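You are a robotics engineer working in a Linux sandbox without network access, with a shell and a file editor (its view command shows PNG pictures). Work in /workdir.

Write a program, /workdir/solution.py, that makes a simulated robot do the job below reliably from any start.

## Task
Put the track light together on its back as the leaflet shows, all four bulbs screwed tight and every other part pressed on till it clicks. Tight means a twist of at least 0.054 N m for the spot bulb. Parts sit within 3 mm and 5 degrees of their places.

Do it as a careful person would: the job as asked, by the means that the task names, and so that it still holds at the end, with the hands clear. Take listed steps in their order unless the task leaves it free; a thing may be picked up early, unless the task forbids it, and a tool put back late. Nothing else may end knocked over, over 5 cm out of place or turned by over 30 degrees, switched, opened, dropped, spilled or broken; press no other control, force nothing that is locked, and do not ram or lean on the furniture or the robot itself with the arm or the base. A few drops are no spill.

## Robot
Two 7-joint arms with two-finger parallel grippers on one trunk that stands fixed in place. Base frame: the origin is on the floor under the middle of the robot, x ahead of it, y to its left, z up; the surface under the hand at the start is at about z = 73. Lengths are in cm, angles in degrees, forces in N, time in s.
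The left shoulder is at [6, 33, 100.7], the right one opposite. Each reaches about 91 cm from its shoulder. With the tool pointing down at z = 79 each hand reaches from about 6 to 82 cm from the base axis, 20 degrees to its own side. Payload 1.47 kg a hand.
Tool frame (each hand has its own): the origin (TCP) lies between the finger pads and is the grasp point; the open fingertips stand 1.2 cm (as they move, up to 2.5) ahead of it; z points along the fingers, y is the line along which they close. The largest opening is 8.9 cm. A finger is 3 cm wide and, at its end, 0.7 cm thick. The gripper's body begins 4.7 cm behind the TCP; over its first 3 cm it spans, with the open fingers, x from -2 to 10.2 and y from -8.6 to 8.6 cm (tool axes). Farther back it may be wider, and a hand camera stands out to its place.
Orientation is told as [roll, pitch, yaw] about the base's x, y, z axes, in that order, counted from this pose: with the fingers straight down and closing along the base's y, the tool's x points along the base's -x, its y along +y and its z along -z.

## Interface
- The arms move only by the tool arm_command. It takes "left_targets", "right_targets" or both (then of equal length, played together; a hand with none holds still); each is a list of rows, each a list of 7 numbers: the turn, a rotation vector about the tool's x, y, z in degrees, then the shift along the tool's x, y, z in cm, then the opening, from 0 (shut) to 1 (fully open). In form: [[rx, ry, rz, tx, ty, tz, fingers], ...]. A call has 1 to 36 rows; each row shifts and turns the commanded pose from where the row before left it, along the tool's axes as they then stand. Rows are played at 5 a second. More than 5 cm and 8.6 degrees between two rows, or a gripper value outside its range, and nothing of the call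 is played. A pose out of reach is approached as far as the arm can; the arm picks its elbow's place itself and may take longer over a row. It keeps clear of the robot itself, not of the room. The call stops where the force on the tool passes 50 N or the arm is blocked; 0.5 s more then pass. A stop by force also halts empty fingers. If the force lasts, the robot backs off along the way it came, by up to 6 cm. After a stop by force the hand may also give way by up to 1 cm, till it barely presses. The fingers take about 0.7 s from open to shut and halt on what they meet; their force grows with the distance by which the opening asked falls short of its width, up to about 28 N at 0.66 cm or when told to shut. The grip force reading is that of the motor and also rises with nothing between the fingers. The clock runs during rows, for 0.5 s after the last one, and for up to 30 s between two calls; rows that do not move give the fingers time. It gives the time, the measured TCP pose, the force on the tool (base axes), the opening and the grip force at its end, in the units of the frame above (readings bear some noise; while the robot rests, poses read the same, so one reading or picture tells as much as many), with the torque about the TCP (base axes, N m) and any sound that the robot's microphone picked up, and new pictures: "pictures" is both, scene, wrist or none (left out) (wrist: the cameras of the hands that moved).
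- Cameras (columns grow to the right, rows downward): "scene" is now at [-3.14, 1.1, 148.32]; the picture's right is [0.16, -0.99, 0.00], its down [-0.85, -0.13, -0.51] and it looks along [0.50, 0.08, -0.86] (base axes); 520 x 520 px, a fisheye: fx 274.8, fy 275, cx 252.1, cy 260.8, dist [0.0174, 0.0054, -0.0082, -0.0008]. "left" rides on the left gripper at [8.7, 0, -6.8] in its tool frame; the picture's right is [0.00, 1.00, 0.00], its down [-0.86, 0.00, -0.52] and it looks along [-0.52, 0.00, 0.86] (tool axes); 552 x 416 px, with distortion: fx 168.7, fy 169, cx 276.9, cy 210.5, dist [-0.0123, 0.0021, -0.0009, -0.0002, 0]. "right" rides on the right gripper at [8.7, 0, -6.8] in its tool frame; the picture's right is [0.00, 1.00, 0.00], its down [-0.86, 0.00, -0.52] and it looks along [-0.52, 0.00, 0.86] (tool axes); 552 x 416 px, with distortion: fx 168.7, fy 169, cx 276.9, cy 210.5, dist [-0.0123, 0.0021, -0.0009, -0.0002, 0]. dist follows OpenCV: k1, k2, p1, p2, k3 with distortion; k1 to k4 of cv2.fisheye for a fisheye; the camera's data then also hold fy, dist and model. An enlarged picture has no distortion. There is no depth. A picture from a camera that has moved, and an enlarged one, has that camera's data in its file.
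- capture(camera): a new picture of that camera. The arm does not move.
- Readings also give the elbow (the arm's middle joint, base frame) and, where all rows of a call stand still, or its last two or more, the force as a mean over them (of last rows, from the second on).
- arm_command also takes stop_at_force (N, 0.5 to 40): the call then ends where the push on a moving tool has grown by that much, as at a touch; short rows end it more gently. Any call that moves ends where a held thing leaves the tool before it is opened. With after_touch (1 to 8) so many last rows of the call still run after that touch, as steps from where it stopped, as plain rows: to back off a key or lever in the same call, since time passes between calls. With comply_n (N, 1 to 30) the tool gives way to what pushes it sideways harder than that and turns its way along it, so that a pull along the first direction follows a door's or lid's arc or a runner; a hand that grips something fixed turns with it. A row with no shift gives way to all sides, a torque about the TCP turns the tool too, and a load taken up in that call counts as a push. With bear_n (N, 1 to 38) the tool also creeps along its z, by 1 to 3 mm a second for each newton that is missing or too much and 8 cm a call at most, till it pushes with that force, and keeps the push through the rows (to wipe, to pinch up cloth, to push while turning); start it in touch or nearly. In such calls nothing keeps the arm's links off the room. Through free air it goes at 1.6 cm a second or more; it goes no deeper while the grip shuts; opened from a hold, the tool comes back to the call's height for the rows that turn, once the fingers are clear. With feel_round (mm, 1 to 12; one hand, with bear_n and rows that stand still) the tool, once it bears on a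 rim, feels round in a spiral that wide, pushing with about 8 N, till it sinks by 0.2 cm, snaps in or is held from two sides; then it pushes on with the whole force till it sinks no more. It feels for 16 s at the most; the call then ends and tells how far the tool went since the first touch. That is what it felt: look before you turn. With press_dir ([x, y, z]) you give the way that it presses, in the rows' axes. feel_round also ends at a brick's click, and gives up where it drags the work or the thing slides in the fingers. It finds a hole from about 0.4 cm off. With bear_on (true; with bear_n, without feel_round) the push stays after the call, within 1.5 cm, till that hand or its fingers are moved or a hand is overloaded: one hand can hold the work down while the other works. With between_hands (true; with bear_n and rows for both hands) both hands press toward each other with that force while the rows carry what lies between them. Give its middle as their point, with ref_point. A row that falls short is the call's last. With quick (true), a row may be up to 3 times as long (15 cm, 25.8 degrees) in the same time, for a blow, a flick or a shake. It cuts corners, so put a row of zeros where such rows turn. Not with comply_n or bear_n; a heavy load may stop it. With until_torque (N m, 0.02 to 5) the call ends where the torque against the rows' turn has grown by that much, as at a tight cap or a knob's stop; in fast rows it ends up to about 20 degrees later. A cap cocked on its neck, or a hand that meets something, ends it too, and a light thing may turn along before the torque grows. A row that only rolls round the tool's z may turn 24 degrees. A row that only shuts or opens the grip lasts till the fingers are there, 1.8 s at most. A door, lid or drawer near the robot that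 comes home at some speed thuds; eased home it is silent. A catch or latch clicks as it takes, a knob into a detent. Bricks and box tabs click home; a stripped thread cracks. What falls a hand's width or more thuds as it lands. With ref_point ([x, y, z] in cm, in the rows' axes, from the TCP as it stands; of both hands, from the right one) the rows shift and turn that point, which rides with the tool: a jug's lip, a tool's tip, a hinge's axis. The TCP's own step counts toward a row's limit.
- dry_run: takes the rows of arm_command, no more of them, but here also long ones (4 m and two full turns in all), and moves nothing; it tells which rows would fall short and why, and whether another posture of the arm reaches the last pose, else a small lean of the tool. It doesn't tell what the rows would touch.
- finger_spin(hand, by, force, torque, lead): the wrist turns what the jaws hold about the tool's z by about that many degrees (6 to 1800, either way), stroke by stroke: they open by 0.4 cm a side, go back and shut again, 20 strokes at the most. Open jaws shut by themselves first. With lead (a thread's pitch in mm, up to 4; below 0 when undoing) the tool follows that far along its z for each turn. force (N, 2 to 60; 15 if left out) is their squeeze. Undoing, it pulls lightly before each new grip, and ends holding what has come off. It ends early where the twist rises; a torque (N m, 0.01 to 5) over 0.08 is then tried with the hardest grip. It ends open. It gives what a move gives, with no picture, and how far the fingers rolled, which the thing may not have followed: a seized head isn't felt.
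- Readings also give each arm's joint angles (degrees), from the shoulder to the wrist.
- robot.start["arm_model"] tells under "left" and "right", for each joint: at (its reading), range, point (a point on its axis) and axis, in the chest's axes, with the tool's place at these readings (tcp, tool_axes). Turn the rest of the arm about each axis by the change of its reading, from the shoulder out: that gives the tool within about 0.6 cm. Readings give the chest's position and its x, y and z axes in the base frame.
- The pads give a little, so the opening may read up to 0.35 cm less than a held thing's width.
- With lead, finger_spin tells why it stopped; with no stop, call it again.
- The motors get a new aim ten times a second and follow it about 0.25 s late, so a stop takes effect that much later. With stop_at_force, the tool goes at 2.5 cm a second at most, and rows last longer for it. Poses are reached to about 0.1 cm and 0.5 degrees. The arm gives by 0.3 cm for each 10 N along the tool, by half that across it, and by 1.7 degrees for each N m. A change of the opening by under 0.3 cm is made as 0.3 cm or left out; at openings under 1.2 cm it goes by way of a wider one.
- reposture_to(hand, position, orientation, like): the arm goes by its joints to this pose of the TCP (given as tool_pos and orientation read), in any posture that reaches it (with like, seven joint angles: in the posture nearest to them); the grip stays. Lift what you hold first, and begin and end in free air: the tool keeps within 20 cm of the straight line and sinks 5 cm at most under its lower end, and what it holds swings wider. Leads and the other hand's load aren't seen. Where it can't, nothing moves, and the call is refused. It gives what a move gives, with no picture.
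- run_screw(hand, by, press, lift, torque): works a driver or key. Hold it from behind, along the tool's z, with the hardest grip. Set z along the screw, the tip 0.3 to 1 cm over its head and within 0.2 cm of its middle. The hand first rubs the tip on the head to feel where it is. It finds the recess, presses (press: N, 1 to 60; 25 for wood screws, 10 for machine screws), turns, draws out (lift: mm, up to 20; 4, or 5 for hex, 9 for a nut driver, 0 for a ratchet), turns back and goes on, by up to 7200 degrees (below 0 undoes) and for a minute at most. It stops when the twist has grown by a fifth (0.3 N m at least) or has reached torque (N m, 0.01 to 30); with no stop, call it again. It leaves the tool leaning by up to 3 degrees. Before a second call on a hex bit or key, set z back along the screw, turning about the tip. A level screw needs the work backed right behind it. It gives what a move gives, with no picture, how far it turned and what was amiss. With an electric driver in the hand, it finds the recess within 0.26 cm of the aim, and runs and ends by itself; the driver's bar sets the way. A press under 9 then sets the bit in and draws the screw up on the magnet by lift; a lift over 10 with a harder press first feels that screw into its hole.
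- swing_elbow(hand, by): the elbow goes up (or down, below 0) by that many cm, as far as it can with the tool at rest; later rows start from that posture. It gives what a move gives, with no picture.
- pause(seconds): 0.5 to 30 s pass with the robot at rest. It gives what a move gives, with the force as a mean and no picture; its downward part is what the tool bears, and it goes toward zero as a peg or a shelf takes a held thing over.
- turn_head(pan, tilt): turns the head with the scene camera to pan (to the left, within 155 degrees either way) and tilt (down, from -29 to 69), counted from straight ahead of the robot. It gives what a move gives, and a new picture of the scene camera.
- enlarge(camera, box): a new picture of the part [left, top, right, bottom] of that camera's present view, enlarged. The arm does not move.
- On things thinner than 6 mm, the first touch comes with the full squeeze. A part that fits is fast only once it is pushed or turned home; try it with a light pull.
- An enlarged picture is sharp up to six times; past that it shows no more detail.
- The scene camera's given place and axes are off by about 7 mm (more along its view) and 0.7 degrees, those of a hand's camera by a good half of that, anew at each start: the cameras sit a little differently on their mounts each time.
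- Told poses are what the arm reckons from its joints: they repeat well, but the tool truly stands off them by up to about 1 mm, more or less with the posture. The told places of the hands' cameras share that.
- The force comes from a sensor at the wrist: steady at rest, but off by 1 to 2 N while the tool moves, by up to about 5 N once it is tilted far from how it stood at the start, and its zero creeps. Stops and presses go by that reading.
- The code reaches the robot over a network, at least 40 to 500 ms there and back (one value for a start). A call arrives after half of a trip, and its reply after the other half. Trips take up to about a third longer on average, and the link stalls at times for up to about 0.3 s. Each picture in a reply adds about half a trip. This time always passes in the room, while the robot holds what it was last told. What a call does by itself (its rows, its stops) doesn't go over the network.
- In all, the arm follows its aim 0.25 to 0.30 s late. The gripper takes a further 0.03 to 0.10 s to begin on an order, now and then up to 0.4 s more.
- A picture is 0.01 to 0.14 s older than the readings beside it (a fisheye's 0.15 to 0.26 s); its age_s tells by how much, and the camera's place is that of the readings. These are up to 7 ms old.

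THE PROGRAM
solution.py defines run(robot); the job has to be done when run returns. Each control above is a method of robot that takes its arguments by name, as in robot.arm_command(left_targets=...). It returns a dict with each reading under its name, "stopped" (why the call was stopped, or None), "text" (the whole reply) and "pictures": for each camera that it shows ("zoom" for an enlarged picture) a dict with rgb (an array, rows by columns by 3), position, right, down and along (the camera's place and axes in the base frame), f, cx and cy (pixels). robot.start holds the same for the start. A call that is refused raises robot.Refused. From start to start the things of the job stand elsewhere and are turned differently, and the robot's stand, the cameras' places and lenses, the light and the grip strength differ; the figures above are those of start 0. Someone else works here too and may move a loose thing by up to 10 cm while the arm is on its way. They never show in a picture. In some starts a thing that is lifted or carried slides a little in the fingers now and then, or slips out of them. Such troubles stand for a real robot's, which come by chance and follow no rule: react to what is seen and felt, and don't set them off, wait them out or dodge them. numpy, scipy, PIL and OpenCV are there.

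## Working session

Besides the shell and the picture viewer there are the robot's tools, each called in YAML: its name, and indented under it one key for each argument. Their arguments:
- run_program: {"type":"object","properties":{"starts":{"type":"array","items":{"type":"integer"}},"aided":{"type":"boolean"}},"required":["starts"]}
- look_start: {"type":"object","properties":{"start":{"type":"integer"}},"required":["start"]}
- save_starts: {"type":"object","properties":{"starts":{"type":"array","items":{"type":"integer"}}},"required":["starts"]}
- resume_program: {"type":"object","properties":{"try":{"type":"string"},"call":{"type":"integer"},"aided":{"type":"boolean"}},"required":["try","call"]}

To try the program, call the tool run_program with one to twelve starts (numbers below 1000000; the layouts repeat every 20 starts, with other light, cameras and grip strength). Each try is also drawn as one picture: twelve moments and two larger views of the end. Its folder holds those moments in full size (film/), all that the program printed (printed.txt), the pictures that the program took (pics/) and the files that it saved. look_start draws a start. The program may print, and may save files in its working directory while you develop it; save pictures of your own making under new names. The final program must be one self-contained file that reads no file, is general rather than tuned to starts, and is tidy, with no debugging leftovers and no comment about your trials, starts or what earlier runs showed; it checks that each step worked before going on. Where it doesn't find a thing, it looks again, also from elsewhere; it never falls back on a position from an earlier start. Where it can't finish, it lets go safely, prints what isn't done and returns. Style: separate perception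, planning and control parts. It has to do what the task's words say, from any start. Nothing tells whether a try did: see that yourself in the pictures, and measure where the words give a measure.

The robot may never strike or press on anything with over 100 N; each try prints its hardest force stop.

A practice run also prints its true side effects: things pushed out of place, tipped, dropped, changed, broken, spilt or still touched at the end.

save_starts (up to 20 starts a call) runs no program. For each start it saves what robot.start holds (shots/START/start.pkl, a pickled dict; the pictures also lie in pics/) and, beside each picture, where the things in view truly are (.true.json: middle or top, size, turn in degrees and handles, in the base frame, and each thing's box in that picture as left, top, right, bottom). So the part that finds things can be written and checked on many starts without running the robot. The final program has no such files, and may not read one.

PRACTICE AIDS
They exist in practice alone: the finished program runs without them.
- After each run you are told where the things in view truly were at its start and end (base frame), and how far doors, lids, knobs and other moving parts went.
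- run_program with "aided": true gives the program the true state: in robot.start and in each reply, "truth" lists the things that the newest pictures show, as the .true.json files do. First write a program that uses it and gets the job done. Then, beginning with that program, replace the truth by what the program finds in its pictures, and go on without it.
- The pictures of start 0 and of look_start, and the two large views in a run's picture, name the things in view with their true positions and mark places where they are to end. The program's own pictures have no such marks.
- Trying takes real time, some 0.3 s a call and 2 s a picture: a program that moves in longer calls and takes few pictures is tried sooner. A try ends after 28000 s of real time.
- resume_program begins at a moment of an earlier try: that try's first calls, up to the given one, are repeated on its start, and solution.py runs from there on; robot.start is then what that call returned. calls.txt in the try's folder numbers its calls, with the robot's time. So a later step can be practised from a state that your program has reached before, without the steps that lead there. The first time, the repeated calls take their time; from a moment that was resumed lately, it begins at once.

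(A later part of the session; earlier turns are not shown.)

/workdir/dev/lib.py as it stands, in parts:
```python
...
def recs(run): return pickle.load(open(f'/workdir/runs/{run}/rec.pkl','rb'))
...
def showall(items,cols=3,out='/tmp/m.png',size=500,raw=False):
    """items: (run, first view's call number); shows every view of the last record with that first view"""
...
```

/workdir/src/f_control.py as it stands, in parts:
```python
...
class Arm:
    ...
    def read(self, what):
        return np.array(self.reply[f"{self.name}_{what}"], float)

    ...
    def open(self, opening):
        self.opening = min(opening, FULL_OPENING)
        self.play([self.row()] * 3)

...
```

run_program:
  starts: [0,1,2,3,28,5,30,31,20,9,22,23]

```text
start 0: the program ran to its end; ended at 480 s after 196 calls; force stops 0; side effects: none; picture: runs/025_start0/film.png
truly, at the start (base frame, cm): end stop middle [70.8, 39.2, 76.2], turned -90.0 degrees; track adapter middle [54.5, 25.7, 78.8], turned -90.0 degrees; track adapter middle [54.5, -13.3, 78.8], turned -90.0 degrees; track adapter middle [54.5, -22.3, 78.8], turned -90.0 degrees; end stop middle [70.8, -35.8, 76.2], turned -90.0 degrees; lamp holder middle [45.5, 16.9, 77.2], turned -90.0 degrees; lamp holder middle [45.5, -4.1, 77.2], turned -90.0 degrees; power connector middle [63.0, 39.2, 76.2], turned -90.0 degrees; lamp holder middle [45.5, -13.5, 77.2], turned -90.0 degrees; spot bulb middle [45.5, 35.2, 78.3], turned -90.0 degrees; connector cover middle [63.5, -36.6, 76.9], turned -90.0 degrees; spot bulb middle [45.5, -22.8, 78.3], turned -90.0 degrees; spot bulb middle [45.5, -31.8, 78.3], turned -90.0 degrees; lamp shade middle [54.5, 35.2, 77.7], turned -90.0 degrees; track adapter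 middle [54.5, 16.7, 78.8], turned -90.0 degrees; lamp shade middle [54.5, -3.8, 77.7], turned -90.0 degrees
truly, at the end (base frame, cm): end stop middle [70.8, 39.2, 76.2], turned -90.0 degrees; track adapter middle [54.5, 25.7, 78.8], turned -90.0 degrees; track adapter middle [54.4, -13.3, 78.8], turned -88.0 degrees; track adapter middle [54.5, -22.3, 78.8], turned -90.0 degrees; end stop middle [70.8, -35.8, 76.2], turned -90.0 degrees; lamp holder middle [45.5, 16.9, 77.2], turned -90.0 degrees; lamp holder middle [45.4, -4.1, 77.2], turned -89.0 degrees; power connector middle [63.0, 39.2, 76.2], turned -90.0 degrees; lamp holder middle [45.5, -13.5, 77.2], turned -90.0 degrees; spot bulb middle [45.5, 35.2, 78.3], turned -90.0 degrees; connector cover middle [49.4, 1.0, 77.6], turned -180.0 degrees; spot bulb middle [45.5, -22.8, 78.3], turned -90.0 degrees; spot bulb middle [45.5, -31.8, 78.3], turned -90.0 degrees; lamp shade middle [54.5, 35.2, 77.7], turned -90.0 degrees; track adapter middle [54.5, 16.7, 78.8], turned -90.0 degrees; lamp shade middle [54.5, -3.9, 77.7], turned -90.0 degrees
0 /workdir/runs/025_start0 cover -1 r 70
129 dropped
129 part [63.54 -36.59 76.81] [0.00 -0.00 1.00]
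134 T it isn't where it was
176 part [66.54 -36.51 77.49] [-1.00 0.03 -0.01]
276 part [60.46 -9.56 76.91] [0.00 0.00 1.00]
302 T it can't be gripped
342 part [60.48 -9.49 76.84] [0.00 0.00 1.00]
376 part [49.49 1.52 76.91] [0.00 0.00 1.00]
380 T it isn't where it was
420 part [49.65 1.71 77.50] [1.00 0.02 -0.01]
456 part [49.39 1.15 77.50] [0.00 1.00 -0.01]
cpu 161 []

start 1: the program ran to its end; ended at 1290 s after 247 calls; force stops 0; side effects: none; picture: runs/025_start1/film.png
truly, at the start (base frame, cm): end stop middle [70.8, 39.2, 76.2], turned -90.0 degrees; track adapter middle [54.5, 25.7, 78.8], turned -90.0 degrees; track adapter middle [54.5, -13.3, 78.8], turned -90.0 degrees; track adapter middle [54.5, -22.3, 78.8], turned -90.0 degrees; end stop middle [70.8, -35.8, 76.2], turned -90.0 degrees; lamp holder middle [45.5, 16.9, 77.2], turned -90.0 degrees; lamp holder middle [45.5, -4.1, 77.2], turned -90.0 degrees; power connector middle [63.0, 39.2, 76.2], turned -90.0 degrees; lamp holder middle [45.5, -13.5, 77.2], turned -90.0 degrees; spot bulb middle [45.5, 35.2, 78.3], turned -90.0 degrees; connector cover middle [63.5, -36.6, 76.9], turned -90.0 degrees; spot bulb middle [45.5, -22.8, 78.3], turned -90.0 degrees; spot bulb middle [45.5, -31.8, 78.3], turned -90.0 degrees; lamp shade middle [54.5, 35.2, 77.7], turned -90.0 degrees; track adapter middle [54.5, 16.7, 78.8], turned -90.0 degrees; lamp shade middle [54.5, -3.8, 77.7], turned -90.0 degrees
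truly, at the end (base frame, cm): end stop middle [70.8, 39.2, 76.2], turned -90.0 degrees; track adapter middle [63.3, -9.8, 77.6], turned -89.0 degrees; track adapter middle [54.5, -13.3, 78.8], turned -90.0 degrees; track adapter middle [54.5, -22.3, 78.8], turned -90.0 degrees; end stop middle [70.8, -35.8, 76.2], turned -90.0 degrees; lamp holder middle [45.5, 16.9, 77.2], turned -90.0 degrees; lamp holder middle [45.5, -4.1, 77.2], turned -90.0 degrees; power connector middle [63.0, 39.2, 76.2], turned -90.0 degrees; lamp holder middle [45.5, -13.5, 77.2], turned -90.0 degrees; spot bulb middle [45.5, 35.2, 78.3], turned -90.0 degrees; connector cover middle [63.5, -36.6, 76.9], turned -90.0 degrees; spot bulb middle [45.5, -22.8, 78.3], turned -90.0 degrees; spot bulb middle [45.5, -31.8, 78.3], turned -90.0 degrees; lamp shade middle [54.5, 35.2, 77.7], turned -90.0 degrees; track adapter middle [54.5, 16.7, 78.8], turned -90.0 degrees; lamp shade middle [54.5, -3.8, 77.7], turned -90.0 degrees
0 /workdir/runs/025_start1 adapter 1 r 40
138 dropped
138 part [54.48 25.78 78.68] [0.00 -0.00 1.00]
142 T it isn't where it was
185 part [62.91 27.02 77.54] [0.79 0.22 0.58]
223 part [49.35 -1.12 77.49] [0.00 -0.82 0.58]
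224 T it isn't where it was
264 part [49.28 -2.33 76.31] [-0.06 -1.00 -0.01]
298 part [63.70 -9.67 78.06] [1.00 -0.00 -0.00]
309 T it isn't where it was
1289 Traceback (most recent call last):
  File "solution.py", line 1850, in run
    try: _run(_Proxy(robot))
         ~~~~^^^^^^^^^^^^^^^
  File "solution.py", line 1876, in _run
    while scene.missing(kind): job.search(kind)
                               ~~~~~~~~~~^^^^^^
  File "solution.py", line 1823, in g
    out = f(s, *a, **k)
  File "solution.py", line 1447, in search
    raise GivenUp(f"one {kind.name} is nowhere to be seen")
<run_path>.GivenUp: one adapter is nowhere to be seen

cpu 1022 []

start 2: the program ran to its end; ended at 752 s after 191 calls; force stops 0; side effects: tl bulb2 on the floor; picture: runs/025_start2/film.png
truly, at the start (base frame, cm): end stop middle [70.8, 39.2, 76.2], turned -90.0 degrees; track adapter middle [54.5, 25.7, 78.8], turned -90.0 degrees; track adapter middle [54.5, -13.3, 78.8], turned -90.0 degrees; track adapter middle [54.5, -22.3, 78.8], turned -90.0 degrees; end stop middle [70.8, -35.8, 76.2], turned -90.0 degrees; lamp holder middle [45.5, 16.9, 77.2], turned -90.0 degrees; lamp holder middle [45.5, -4.1, 77.2], turned -90.0 degrees; power connector middle [63.0, 39.2, 76.2], turned -90.0 degrees; lamp holder middle [45.5, -13.5, 77.2], turned -90.0 degrees; spot bulb middle [45.5, 35.2, 78.3], turned -90.0 degrees; connector cover middle [63.5, -36.6, 76.9], turned -90.0 degrees; spot bulb middle [45.5, -22.8, 78.3], turned -90.0 degrees; spot bulb middle [45.5, -31.8, 78.3], turned -90.0 degrees; lamp shade middle [54.5, 35.2, 77.7], turned -90.0 degrees; track adapter middle [54.5, 16.7, 78.8], turned -90.0 degrees; lamp shade middle [54.5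, -3.8, 77.7], turned -90.0 degrees
truly, at the end (base frame, cm): end stop middle [70.8, 39.2, 76.2], turned -90.0 degrees; track adapter middle [54.5, 25.7, 78.8], turned -90.0 degrees; track adapter middle [54.5, -13.3, 78.8], turned -90.0 degrees; track adapter middle [54.5, -22.3, 78.8], turned -90.0 degrees; end stop middle [70.8, -35.8, 76.2], turned -90.0 degrees; lamp holder middle [45.5, 16.9, 77.2], turned -90.0 degrees; lamp holder middle [45.5, -4.1, 77.2], turned -90.0 degrees; power connector middle [63.0, 39.2, 76.2], turned -90.0 degrees; lamp holder middle [45.5, -13.5, 77.2], turned -90.0 degrees; spot bulb middle [45.5, 35.2, 78.3], turned -90.0 degrees; connector cover middle [63.5, -36.6, 76.9], turned -90.0 degrees; spot bulb middle [20.7, 17.7, 1.9], turned -161.0 degrees; spot bulb middle [45.5, -31.8, 78.3], turned -90.0 degrees; lamp shade middle [54.5, 35.2, 77.7], turned -90.0 degrees; track adapter middle [54.5, 16.7, 78.8], turned -90.0 degrees; lamp shade middle [54.5, -3.8, 77.7], turned -90.0 degrees
0 /workdir/runs/025_start2 bulb -1 p 50
137 dropped
137 part [45.42 -22.70 78.34] [-0.00 0.00 1.00]
142 T it isn't where it was
752 Traceback (most recent call last):
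  File "solution.py", line 1850, in run
    try: _run(_Proxy(robot))
         ~~~~^^^^^^^^^^^^^^^
  File "solution.py", line 1876, in _run
    while scene.missing(kind): job.search(kind)
                               ~~~~~~~~~~^^^^^^
  File "solution.py", line 1823, in g
    out = f(s, *a, **k)
  File "solution.py", line 1447, in search
    raise GivenUp(f"one {kind.name} is nowhere to be seen")
<run_path>.GivenUp: one bulb is nowhere to be seen

cpu 520 ['130:heard: thud']

start 3: the program ran to its end; ended at 815 s after 192 calls; force stops 0; side effects: none; picture: runs/025_start3/film.png
truly, at the start (base frame, cm): end stop middle [70.8, 39.2, 76.2], turned -90.0 degrees; track adapter middle [54.5, 25.7, 78.8], turned -90.0 degrees; track adapter middle [54.5, -13.3, 78.8], turned -90.0 degrees; track adapter middle [54.5, -22.3, 78.8], turned -90.0 degrees; end stop middle [70.8, -35.8, 76.2], turned -90.0 degrees; lamp holder middle [45.5, 16.9, 77.2], turned -90.0 degrees; lamp holder middle [45.5, -4.1, 77.2], turned -90.0 degrees; power connector middle [63.0, 39.2, 76.2], turned -90.0 degrees; lamp holder middle [45.5, -13.5, 77.2], turned -90.0 degrees; spot bulb middle [45.5, 35.2, 78.3], turned -90.0 degrees; connector cover middle [63.5, -36.6, 76.9], turned -90.0 degrees; spot bulb middle [45.5, -22.8, 78.3], turned -90.0 degrees; spot bulb middle [45.5, -31.8, 78.3], turned -90.0 degrees; lamp shade middle [54.5, 35.2, 77.7], turned -90.0 degrees; track adapter middle [54.5, 16.7, 78.8], turned -90.0 degrees; lamp shade middle [54.5, -3.8, 77.7], turned -90.0 degrees
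truly, at the end (base frame, cm): end stop middle [70.8, 39.2, 76.2], turned -90.0 degrees; track adapter middle [54.5, 25.7, 78.8], turned -90.0 degrees; track adapter middle [54.5, -13.3, 78.8], turned -90.0 degrees; track adapter middle [54.5, -22.3, 78.8], turned -90.0 degrees; end stop middle [70.8, -35.8, 76.2], turned -90.0 degrees; lamp holder middle [45.5, 16.9, 77.2], turned -90.0 degrees; lamp holder middle [45.5, -4.1, 77.2], turned -90.0 degrees; power connector middle [63.0, 39.2, 76.2], turned -90.0 degrees; lamp holder middle [45.5, -13.5, 77.2], turned -90.0 degrees; spot bulb middle [45.5, 35.2, 78.3], turned -90.0 degrees; connector cover middle [63.5, -36.6, 76.9], turned -90.0 degrees; spot bulb middle [45.5, -22.8, 78.3], turned -90.0 degrees; spot bulb middle [45.5, -31.8, 78.3], turned -90.0 degrees; lamp shade middle [54.5, 35.2, 77.7], turned -90.0 degrees; track adapter middle [54.5, 16.7, 78.8], turned -90.0 degrees; lamp shade middle [54.5, -3.8, 77.7], turned -90.0 degrees
0 /workdir/runs/025_start3 bulb 1 r 50
155 dropped
155 part [45.54 26.23 78.32] [-0.00 -0.00 1.00]
161 T it isn't where it was
814 Traceback (most recent call last):
  File "solution.py", line 1850, in run
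    try: _run(_Proxy(robot))
         ~~~~^^^^^^^^^^^^^^^
  File "solution.py", line 1876, in _run
    while scene.missing(kind): job.search(kind)
                               ~~~~~~~~~~^^^^^^
  File "solution.py", line 1823, in g
    out = f(s, *a, **k)
  File "solution.py", line 1447, in search
    raise GivenUp(f"one {kind.name} is nowhere to be seen")
<run_path>.GivenUp: one bulb is nowhere to be seen

cpu 530 []

start 28: the program ran to its end; ended at 344 s after 136 calls; force stops 0; side effects: none; picture: runs/025_start28/film.png
truly, at the start (base frame, cm): end stop middle [70.8, 39.2, 76.2], turned -90.0 degrees; track adapter middle [54.5, 25.7, 78.8], turned -90.0 degrees; track adapter middle [54.5, -13.3, 78.8], turned -90.0 degrees; track adapter middle [54.5, -22.3, 78.8], turned -90.0 degrees; end stop middle [70.8, -35.8, 76.2], turned -90.0 degrees; lamp holder middle [45.5, 16.9, 77.2], turned -90.0 degrees; lamp holder middle [45.5, -4.1, 77.2], turned -90.0 degrees; power connector middle [63.0, 39.2, 76.2], turned -90.0 degrees; lamp holder middle [45.5, -13.5, 77.2], turned -90.0 degrees; spot bulb middle [45.5, 35.2, 78.3], turned -90.0 degrees; connector cover middle [63.5, -36.6, 76.9], turned -90.0 degrees; spot bulb middle [45.5, -22.8, 78.3], turned -90.0 degrees; spot bulb middle [45.5, -31.8, 78.3], turned -90.0 degrees; lamp shade middle [54.5, 35.2, 77.7], turned -90.0 degrees; track adapter middle [54.5, 16.7, 78.8], turned -90.0 degrees; lamp shade middle [54.5, -3.8, 77.7], turned -90.0 degrees
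truly, at the end (base frame, cm): end stop middle [70.8, 39.2, 76.2], turned -90.0 degrees; track adapter middle [54.5, 25.7, 78.8], turned -90.0 degrees; track adapter middle [54.5, -13.3, 78.8], turned -90.0 degrees; track adapter middle [54.5, -22.3, 78.8], turned -90.0 degrees; end stop middle [70.8, -35.8, 76.2], turned -90.0 degrees; lamp holder middle [45.5, 16.9, 77.2], turned -90.0 degrees; lamp holder middle [45.5, -4.1, 77.2], turned -90.0 degrees; power connector middle [63.0, 39.2, 76.2], turned -90.0 degrees; lamp holder middle [45.5, -13.5, 77.2], turned -90.0 degrees; spot bulb middle [45.5, 35.2, 78.3], turned -90.0 degrees; connector cover middle [63.5, -36.6, 76.9], turned -90.0 degrees; spot bulb middle [45.5, -22.8, 78.3], turned -90.0 degrees; spot bulb middle [45.5, -31.8, 78.3], turned -90.0 degrees; lamp shade middle [54.5, 35.2, 77.7], turned -90.0 degrees; track adapter middle [54.5, 16.7, 78.8], turned -90.0 degrees; lamp shade middle [60.4, -10.4, 77.7], turned 158.0 degrees
0 /workdir/runs/025_start28 shade -1 r 60
162 dropped
162 part [54.60 -3.83 77.57] [-0.00 -0.00 1.00]
167 T it isn't where it was
197 part [50.72 -0.11 77.60] [-0.95 -0.31 -0.01]
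314 part [60.42 -10.45 77.68] [0.00 0.00 1.00]
340 OK
cpu 53 []

start 5: the program ran to its end; ended at 124 s after 65 calls; force stops 1, the hardest at 50 N; side effects: tl stop1 is still touched; picture: runs/025_start5/film.png
truly, at the start (base frame, cm): end stop middle [70.8, 39.2, 76.2], turned -90.0 degrees; track adapter middle [54.5, 25.7, 78.8], turned -90.0 degrees; track adapter middle [54.5, -13.3, 78.8], turned -90.0 degrees; track adapter middle [54.5, -22.3, 78.8], turned -90.0 degrees; end stop middle [70.8, -35.8, 76.2], turned -90.0 degrees; lamp holder middle [45.5, 16.9, 77.2], turned -90.0 degrees; lamp holder middle [45.5, -4.1, 77.2], turned -90.0 degrees; power connector middle [63.0, 39.2, 76.2], turned -90.0 degrees; lamp holder middle [45.5, -13.5, 77.2], turned -90.0 degrees; spot bulb middle [45.5, 35.2, 78.3], turned -90.0 degrees; connector cover middle [63.5, -36.6, 76.9], turned -90.0 degrees; spot bulb middle [45.5, -22.8, 78.3], turned -90.0 degrees; spot bulb middle [45.5, -31.8, 78.3], turned -90.0 degrees; lamp shade middle [54.5, 35.2, 77.7], turned -90.0 degrees; track adapter middle [54.5, 16.7, 78.8], turned -90.0 degrees; lamp shade middle [54.5, -3.8, 77.7], turned -90.0 degrees
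truly, at the end (base frame, cm): end stop middle [70.8, 39.2, 76.2], turned -90.0 degrees; track adapter middle [54.5, 25.7, 78.8], turned -90.0 degrees; track adapter middle [54.5, -13.3, 78.8], turned -90.0 degrees; track adapter middle [54.5, -22.3, 78.8], turned -90.0 degrees; end stop middle [70.8, -33.7, 89.3], turned -90.0 degrees; lamp holder middle [45.5, 16.9, 77.2], turned -90.0 degrees; lamp holder middle [45.5, -4.1, 77.2], turned -90.0 degrees; power connector middle [63.0, 39.2, 76.2], turned -90.0 degrees; lamp holder middle [45.5, -13.5, 77.2], turned -90.0 degrees; spot bulb middle [45.5, 35.2, 78.3], turned -90.0 degrees; connector cover middle [63.5, -36.6, 76.9], turned -90.0 degrees; spot bulb middle [45.5, -22.8, 78.3], turned -90.0 degrees; spot bulb middle [45.5, -31.8, 78.3], turned -90.0 degrees; lamp shade middle [54.5, 35.2, 77.7], turned -90.0 degrees; track adapter middle [54.5, 16.7, 78.8], turned -90.0 degrees; lamp shade middle [54.5, -3.8, 77.7], turned -90.0 degrees
0 /workdir/runs/025_start5 end stop -1 p 62
124 Traceback (most recent call last):
  File "solution.py", line 1850, in run
    try: _run(_Proxy(robot))
         ~~~~^^^^^^^^^^^^^^^
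  File "solution.py", line 1871, in _run
    else: topple(job, kind, how, ang, t0)
          ~~~~~~^^^^^^^^^^^^^^^^^^^^^^^^^
  File "solution.py", line 1891, in topple
    arm.move(shift(z=12) @ tilted)
    ~~~~~~~~^^^^^^^^^^^^^^^^^^^^^^
  File "solution.py", line 1225, in move
    raise Trouble(stopped)
<run_path>.Trouble: stopped in row 9 (right hand): the force on the tool passed its limit at 50 N (the readings are from after the stop); the commanded pose is now the measured one

cpu 26 []

start 30: the program ran to its end; ended at 239 s after 122 calls; force stops 0; side effects: none; picture: runs/025_start30/film.png
truly, at the start (base frame, cm): end stop middle [70.8, 39.2, 76.2], turned -90.0 degrees; track adapter middle [54.5, 25.7, 78.8], turned -90.0 degrees; track adapter middle [54.5, -13.3, 78.8], turned -90.0 degrees; track adapter middle [54.5, -22.3, 78.8], turned -90.0 degrees; end stop middle [70.8, -35.8, 76.2], turned -90.0 degrees; lamp holder middle [45.5, 16.9, 77.2], turned -90.0 degrees; lamp holder middle [45.5, -4.1, 77.2], turned -90.0 degrees; power connector middle [63.0, 39.2, 76.2], turned -90.0 degrees; lamp holder middle [45.5, -13.5, 77.2], turned -90.0 degrees; spot bulb middle [45.5, 35.2, 78.3], turned -90.0 degrees; connector cover middle [63.5, -36.6, 76.9], turned -90.0 degrees; spot bulb middle [45.5, -22.8, 78.3], turned -90.0 degrees; spot bulb middle [45.5, -31.8, 78.3], turned -90.0 degrees; lamp shade middle [54.5, 35.2, 77.7], turned -90.0 degrees; track adapter middle [54.5, 16.7, 78.8], turned -90.0 degrees; lamp shade middle [54.5, -3.8, 77.7], turned -90.0 degrees
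truly, at the end (base frame, cm): end stop middle [60.3, -10.7, 76.2], turned 180.0 degrees; track adapter middle [54.5, 25.7, 78.8], turned -90.0 degrees; track adapter middle [54.5, -13.3, 78.8], turned -90.0 degrees; track adapter middle [54.5, -22.3, 78.8], turned -90.0 degrees; end stop middle [70.8, -35.8, 76.2], turned -90.0 degrees; lamp holder middle [45.5, 16.9, 77.2], turned -90.0 degrees; lamp holder middle [45.5, -4.1, 77.2], turned -90.0 degrees; power connector middle [63.0, 39.2, 76.2], turned -90.0 degrees; lamp holder middle [45.5, -13.5, 77.2], turned -90.0 degrees; spot bulb middle [45.5, 35.2, 78.3], turned -90.0 degrees; connector cover middle [63.5, -36.6, 76.9], turned -90.0 degrees; spot bulb middle [45.5, -22.8, 78.3], turned -90.0 degrees; spot bulb middle [45.5, -31.8, 78.3], turned -90.0 degrees; lamp shade middle [54.5, 35.2, 77.7], turned -90.0 degrees; track adapter middle [54.5, 16.7, 78.8], turned -90.0 degrees; lamp shade middle [54.5, -3.8, 77.7], turned -90.0 degrees
0 /workdir/runs/025_start30 end stop 1 R 50
128 dropped
128 part [70.71 39.29 76.11] [-0.00 0.00 1.00]
135 T it isn't where it was
154 part [69.65 44.38 76.10] [-0.00 0.02 -1.00]
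216 part [60.26 -10.59 76.20] [0.00 0.00 1.00]
235 OK
cpu 41 []

start 31: the program ran to its end; ended at 394 s after 152 calls; force stops 0; side effects: none; picture: runs/025_start31/film.png
truly, at the start (base frame, cm): end stop middle [70.8, 39.2, 76.2], turned -90.0 degrees; track adapter middle [54.5, 25.7, 78.8], turned -90.0 degrees; track adapter middle [54.5, -13.3, 78.8], turned -90.0 degrees; track adapter middle [54.5, -22.3, 78.8], turned -90.0 degrees; end stop middle [70.8, -35.8, 76.2], turned -90.0 degrees; lamp holder middle [45.5, 16.9, 77.2], turned -90.0 degrees; lamp holder middle [45.5, -4.1, 77.2], turned -90.0 degrees; power connector middle [63.0, 39.2, 76.2], turned -90.0 degrees; lamp holder middle [45.5, -13.5, 77.2], turned -90.0 degrees; spot bulb middle [45.5, 35.2, 78.3], turned -90.0 degrees; connector cover middle [63.5, -36.6, 76.9], turned -90.0 degrees; spot bulb middle [45.5, -22.8, 78.3], turned -90.0 degrees; spot bulb middle [45.5, -31.8, 78.3], turned -90.0 degrees; lamp shade middle [54.5, 35.2, 77.7], turned -90.0 degrees; track adapter middle [54.5, 16.7, 78.8], turned -90.0 degrees; lamp shade middle [54.5, -3.8, 77.7], turned -90.0 degrees
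truly, at the end (base frame, cm): end stop middle [70.8, 39.2, 76.2], turned -90.0 degrees; track adapter middle [54.5, 25.7, 78.8], turned -90.0 degrees; track adapter middle [54.5, -13.3, 78.8], turned -90.0 degrees; track adapter middle [54.5, -22.3, 78.8], turned -90.0 degrees; end stop middle [70.8, -35.8, 76.2], turned -90.0 degrees; lamp holder middle [45.5, 16.9, 77.2], turned -90.0 degrees; lamp holder middle [45.5, -4.1, 77.2], turned -90.0 degrees; power connector middle [60.4, -8.5, 76.2], turned 0.0 degrees; lamp holder middle [45.5, -13.5, 77.2], turned -90.0 degrees; spot bulb middle [45.5, 35.2, 78.3], turned -90.0 degrees; connector cover middle [63.5, -36.6, 76.9], turned -90.0 degrees; spot bulb middle [45.5, -22.8, 78.3], turned -90.0 degrees; spot bulb middle [45.5, -31.8, 78.3], turned -90.0 degrees; lamp shade middle [54.5, 35.2, 77.7], turned -90.0 degrees; track adapter middle [54.5, 16.7, 78.8], turned -90.0 degrees; lamp shade middle [54.5, -3.8, 77.7], turned -90.0 degrees
0 /workdir/runs/025_start31 power connector 1 u 0
196 dropped
222 part [60.51 -8.63 76.06] [0.01 -0.01 -1.00]
244 T it slipped in the fingers
248 part [60.36 -8.70 85.78] [0.01 0.00 -1.00]
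250 T it isn't where it was
276 part [61.07 -8.96 76.01] [-0.00 -0.01 -1.00]
354 part [60.34 -8.53 76.16] [0.00 0.00 1.00]
390 OK
cpu 62 ['244: 5 (right hand): the held thing left the ']

start 20: the program ran to its end; ended at 591 s after 211 calls; force stops 0; side effects: none; picture: runs/025_start20/film.png
truly, at the start (base frame, cm): end stop middle [70.8, 39.2, 76.2], turned -90.0 degrees; track adapter middle [54.5, 25.7, 78.8], turned -90.0 degrees; track adapter middle [54.5, -13.3, 78.8], turned -90.0 degrees; track adapter middle [54.5, -22.3, 78.8], turned -90.0 degrees; end stop middle [70.8, -35.8, 76.2], turned -90.0 degrees; lamp holder middle [45.5, 16.9, 77.2], turned -90.0 degrees; lamp holder middle [45.5, -4.1, 77.2], turned -90.0 degrees; power connector middle [63.0, 39.2, 76.2], turned -90.0 degrees; lamp holder middle [45.5, -13.5, 77.2], turned -90.0 degrees; spot bulb middle [45.5, 35.2, 78.3], turned -90.0 degrees; connector cover middle [63.5, -36.6, 76.9], turned -90.0 degrees; spot bulb middle [45.5, -22.8, 78.3], turned -90.0 degrees; spot bulb middle [45.5, -31.8, 78.3], turned -90.0 degrees; lamp shade middle [54.5, 35.2, 77.7], turned -90.0 degrees; track adapter middle [54.5, 16.7, 78.8], turned -90.0 degrees; lamp shade middle [54.5, -3.8, 77.7], turned -90.0 degrees
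truly, at the end (base frame, cm): end stop middle [70.8, 39.2, 76.2], turned -90.0 degrees; track adapter middle [54.5, 25.7, 78.8], turned -90.0 degrees; track adapter middle [54.5, -13.2, 78.8], turned -90.0 degrees; track adapter middle [54.5, -22.3, 78.8], turned -90.0 degrees; end stop middle [70.8, -35.8, 76.2], turned -90.0 degrees; lamp holder middle [45.5, 16.9, 77.2], turned -90.0 degrees; lamp holder middle [45.5, -4.1, 77.2], turned -90.0 degrees; power connector middle [63.0, 39.2, 76.2], turned -90.0 degrees; lamp holder middle [11.7, -14.5, 7.0], turned -97.0 degrees; spot bulb middle [45.5, 35.2, 78.3], turned -90.0 degrees; connector cover middle [63.5, -36.6, 76.9], turned -90.0 degrees; spot bulb middle [45.5, -22.8, 78.3], turned -90.0 degrees; spot bulb middle [45.5, -31.8, 78.3], turned -90.0 degrees; lamp shade middle [54.5, 35.2, 77.7], turned -90.0 degrees; track adapter middle [54.5, 16.7, 78.8], turned -90.0 degrees; lamp shade middle [54.5, -3.8, 77.7], turned -90.0 degrees
0 /workdir/runs/025_start20 holder -1 R 60
128 dropped
128 part [45.48 -13.49 77.14] [-0.00 0.00 1.00]
133 T it isn't where it was
591 Traceback (most recent call last):
  File "solution.py", line 1850, in run
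    try: _run(_Proxy(robot))
         ~~~~^^^^^^^^^^^^^^^
  File "solution.py", line 1876, in _run
    while scene.missing(kind): job.search(kind)
                               ~~~~~~~~~~^^^^^^
  File "solution.py", line 1823, in g
    out = f(s, *a, **k)
  File "solution.py", line 1447, in search
    raise GivenUp(f"one {kind.name} is nowhere to be seen")
<run_path>.GivenUp: one holder is nowhere to be seen

cpu 344 ['119:heard: thud']

start 9: the program ran to its end; ended at 245 s after 105 calls; force stops 0; side effects: none; picture: runs/025_start9/film.png
truly, at the start (base frame, cm): end stop middle [70.8, 39.2, 76.2], turned -90.0 degrees; track adapter middle [54.5, 25.7, 78.8], turned -90.0 degrees; track adapter middle [54.5, -13.3, 78.8], turned -90.0 degrees; track adapter middle [54.5, -22.3, 78.8], turned -90.0 degrees; end stop middle [70.8, -35.8, 76.2], turned -90.0 degrees; lamp holder middle [45.5, 16.9, 77.2], turned -90.0 degrees; lamp holder middle [45.5, -4.1, 77.2], turned -90.0 degrees; power connector middle [63.0, 39.2, 76.2], turned -90.0 degrees; lamp holder middle [45.5, -13.5, 77.2], turned -90.0 degrees; spot bulb middle [45.5, 35.2, 78.3], turned -90.0 degrees; connector cover middle [63.5, -36.6, 76.9], turned -90.0 degrees; spot bulb middle [45.5, -22.8, 78.3], turned -90.0 degrees; spot bulb middle [45.5, -31.8, 78.3], turned -90.0 degrees; lamp shade middle [54.5, 35.2, 77.7], turned -90.0 degrees; track adapter middle [54.5, 16.7, 78.8], turned -90.0 degrees; lamp shade middle [54.5, -3.8, 77.7], turned -90.0 degrees
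truly, at the end (base frame, cm): end stop middle [70.8, 39.2, 76.2], turned -90.0 degrees; track adapter middle [54.5, 25.7, 78.8], turned -90.0 degrees; track adapter middle [54.5, -13.3, 78.8], turned -90.0 degrees; track adapter middle [59.4, -8.4, 78.8], turned -90.0 degrees; end stop middle [70.8, -35.8, 76.2], turned -90.0 degrees; lamp holder middle [45.5, 16.9, 77.2], turned -90.0 degrees; lamp holder middle [45.5, -4.1, 77.2], turned -90.0 degrees; power connector middle [63.0, 39.2, 76.2], turned -90.0 degrees; lamp holder middle [45.5, -13.5, 77.2], turned -90.0 degrees; spot bulb middle [45.5, 35.2, 78.3], turned -90.0 degrees; connector cover middle [63.5, -36.6, 76.9], turned -90.0 degrees; spot bulb middle [45.2, -22.9, 78.4], turned -89.0 degrees; spot bulb middle [45.5, -31.8, 78.3], turned -90.0 degrees; lamp shade middle [54.5, 35.2, 77.7], turned -90.0 degrees; track adapter middle [54.5, 16.7, 78.8], turned -90.0 degrees; lamp shade middle [54.5, -3.8, 77.7], turned -90.0 degrees
0 /workdir/runs/025_start9 adapter -1 R 45
133 dropped
133 part [54.39 -22.23 78.66] [-0.00 -0.00 1.00]
137 T it isn't where it was
179 part [49.62 -22.46 78.67] [0.00 0.00 1.00]
217 part [59.28 -8.44 78.75] [0.00 0.00 1.00]
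242 OK
cpu 83 []

start 22: the program ran to its end; ended at 2367 s after 592 calls; force stops 0; side effects: none; picture: runs/025_start22/film.png
truly, at the start (base frame, cm): end stop middle [70.8, 39.2, 76.2], turned -90.0 degrees; track adapter middle [54.5, 25.7, 78.8], turned -90.0 degrees; track adapter middle [54.5, -13.3, 78.8], turned -90.0 degrees; track adapter middle [54.5, -22.3, 78.8], turned -90.0 degrees; end stop middle [70.8, -35.8, 76.2], turned -90.0 degrees; lamp holder middle [45.5, 16.9, 77.2], turned -90.0 degrees; lamp holder middle [45.5, -4.1, 77.2], turned -90.0 degrees; power connector middle [63.0, 39.2, 76.2], turned -90.0 degrees; lamp holder middle [45.5, -13.5, 77.2], turned -90.0 degrees; spot bulb middle [45.5, 35.2, 78.3], turned -90.0 degrees; connector cover middle [63.5, -36.6, 76.9], turned -90.0 degrees; spot bulb middle [45.5, -22.8, 78.3], turned -90.0 degrees; spot bulb middle [45.5, -31.8, 78.3], turned -90.0 degrees; lamp shade middle [54.5, 35.2, 77.7], turned -90.0 degrees; track adapter middle [54.5, 16.7, 78.8], turned -90.0 degrees; lamp shade middle [54.5, -3.8, 77.7], turned -90.0 degrees
truly, at the end (base frame, cm): end stop middle [70.8, 39.2, 76.2], turned -90.0 degrees; track adapter middle [54.5, 25.7, 78.8], turned -90.0 degrees; track adapter middle [54.4, -13.3, 78.8], turned -88.0 degrees; track adapter middle [54.5, -22.3, 78.8], turned -90.0 degrees; end stop middle [70.8, -35.8, 76.2], turned -90.0 degrees; lamp holder middle [45.5, 16.9, 77.2], turned -90.0 degrees; lamp holder middle [45.5, -4.1, 77.2], turned -90.0 degrees; power connector middle [63.0, 39.2, 76.2], turned -90.0 degrees; lamp holder middle [45.5, -13.5, 77.2], turned -90.0 degrees; spot bulb middle [45.5, 35.2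, 78.3], turned -90.0 degrees; connector cover middle [60.7, -8.6, 76.9], turned 90.0 degrees; spot bulb middle [45.5, -22.8, 78.3], turned -90.0 degrees; spot bulb middle [45.5, -31.8, 78.3], turned -90.0 degrees; lamp shade middle [54.5, 35.2, 77.7], turned -90.0 degrees; track adapter middle [54.5, 16.7, 78.8], turned -90.0 degrees; lamp shade middle [54.5, -3.8, 77.7], turned -90.0 degrees
0 /workdir/runs/025_start22 cover -1 u 0
172 dropped
216 part [60.51 -9.54 76.75] [-0.01 -0.00 -1.00]
249 T it isn't where it was
291 part [60.62 -8.89 76.75] [-0.01 -0.00 -1.00]
331 T it can't be gripped
372 part [61.37 -8.70 76.66] [0.01 -0.01 -1.00]
417 T it can't be gripped
1765 part [80.17 8.32 78.16] [-0.81 -0.07 0.58]
1775 T it isn't where it was
2213 part [61.46 -11.89 76.69] [0.01 0.00 -1.00]
2257 T it can't be gripped
2298 part [61.56 -8.68 76.71] [0.01 -0.01 -1.00]
2360 part [60.66 -8.60 76.72] [-0.01 -0.00 -1.00]
2362 T it isn't where it was
cpu 1521 []

start 23: the program ran to its end; ended at 301 s after 133 calls; force stops 0; side effects: none; picture: runs/025_start23/film.png
truly, at the start (base frame, cm): end stop middle [70.8, 39.2, 76.2], turned -90.0 degrees; track adapter middle [54.5, 25.7, 78.8], turned -90.0 degrees; track adapter middle [54.5, -13.3, 78.8], turned -90.0 degrees; track adapter middle [54.5, -22.3, 78.8], turned -90.0 degrees; end stop middle [70.8, -35.8, 76.2], turned -90.0 degrees; lamp holder middle [45.5, 16.9, 77.2], turned -90.0 degrees; lamp holder middle [45.5, -4.1, 77.2], turned -90.0 degrees; power connector middle [63.0, 39.2, 76.2], turned -90.0 degrees; lamp holder middle [45.5, -13.5, 77.2], turned -90.0 degrees; spot bulb middle [45.5, 35.2, 78.3], turned -90.0 degrees; connector cover middle [63.5, -36.6,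 76.9], turned -90.0 degrees; spot bulb middle [45.5, -22.8, 78.3], turned -90.0 degrees; spot bulb middle [45.5, -31.8, 78.3], turned -90.0 degrees; lamp shade middle [54.5, 35.2, 77.7], turned -90.0 degrees; track adapter middle [54.5, 16.7, 78.8], turned -90.0 degrees; lamp shade middle [54.5, -3.8, 77.7], turned -90.0 degrees
truly, at the end (base frame, cm): end stop middle [70.8, 39.2, 76.2], turned -90.0 degrees; track adapter middle [54.5, 25.7, 78.8], turned -90.0 degrees; track adapter middle [54.5, -13.3, 78.8], turned -90.0 degrees; track adapter middle [54.5, -22.3, 78.8], turned -90.0 degrees; end stop middle [70.8, -35.8, 76.2], turned -90.0 degrees; lamp holder middle [45.5, 16.9, 77.2], turned -90.0 degrees; lamp holder middle [45.5, -4.1, 77.2], turned -90.0 degrees; power connector middle [63.0, 39.2, 76.2], turned -90.0 degrees; lamp holder middle [45.5, -13.5, 77.2], turned -90.0 degrees; spot bulb middle [45.5, 35.2, 78.3], turned -90.0 degrees; connector cover middle [63.5, -36.6, 76.9], turned -90.0 degrees; spot bulb middle [45.5, -22.8, 78.3], turned -90.0 degrees; spot bulb middle [45.5, -31.8, 78.3], turned -90.0 degrees; lamp shade middle [54.5, 35.2, 77.7], turned -90.0 degrees; track adapter middle [54.5, 16.7, 78.8], turned -90.0 degrees; lamp shade middle [54.5, -3.8, 77.7], turned -90.0 degrees
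0 /workdir/runs/025_start23 shade 1 u 0
170 dropped
196 part [60.43 -9.63 77.58] [0.00 -0.00 -1.00]
267 part [60.36 -9.58 77.72] [0.00 0.00 1.00]
297 OK
cpu 51 []
```

```bash
cd /workdir; grep find_anyhow runs/025_start3/log.txt | head -5 | cut -c1-260; python3 - <<'E'
exec(open('/workdir/dev/lib.py').read())
ns=[r['views'][0][0] for r in recs('025_start3') if r['fn']=='find_anyhow'][:2]
showall([('025_start3',n) for n in ns],2,size=600)
E
```

```text
 169.8 #78    find_anyhow bulb [45.54 26.23 74.80] 3 -> (([46.80 31.89 76.55] [0.97 0.10 0.22] 0.51) ([46.80 31.88 76.56] [0.97 0.10 0.22] 0.51) ([46.80 31.88 76.56] [0.97 0.11 0.22] 0.49) ([46.80 31.88 76.57] [0.97 0.11 0.22] 0.49) ([45.35 26.03 78.28] [0.05 
 199.8 #82    find_anyhow bulb [45.54 26.23 73.00] 3 -> (([46.82 32.18 75.83] [0.98 0.21 -0.08] 0.36) ([46.82 32.18 75.83] [0.97 0.21 -0.08] 0.36) ([45.69 26.18 76.62] [0.04 0.02 -1.00] 0.30) ([35.55 20.78 75.24] [0.00 1.00 0.09] 0.25) ([35.53 20.80 75.12] [-0
 227.6 #86    find_anyhow bulb [47.37 19.32 74.80] 3 -> (([45.45 25.65 78.12] [0.08 0.10 -0.99] 0.24) ([45.32 25.58 77.61] [0.11 0.83 0.54] 0.21) ([43.73 25.59 76.27] [0.96 0.13 0.25] 0.20) ([45.32 25.60 77.60] [0.12 0.83 0.54] 0.20) ([45.68 24.84 77.63] [-0.0
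 253.7 #90    find_anyhow bulb [47.37 19.32 73.00] 3 -> (([45.68 26.34 75.77] [0.08 0.14 -0.99] 0.33) ([45.51 27.90 74.59] [0.01 -0.76 0.65] 0.25) ([45.36 27.91 74.61] [0.09 -0.76 0.64] 0.24) ([44.01 26.38 75.10] [0.94 0.33 0.02] 0.22) ([44.02 27.18 74.40] [0.
 279.3 #94    find_anyhow bulb [47.37 37.28 74.80] 3 -> (([46.77 31.93 76.58] [0.97 0.11 0.22] 0.51) ([46.78 31.92 76.58] [0.97 0.11 0.22] 0.50) ([46.73 32.17 76.61] [0.96 0.19 0.22] 0.33) ([45.38 26.67 78.17] [0.03 0.02 -1.00] 0.24) ([48.68 34.11 76.19] [-0.0
```

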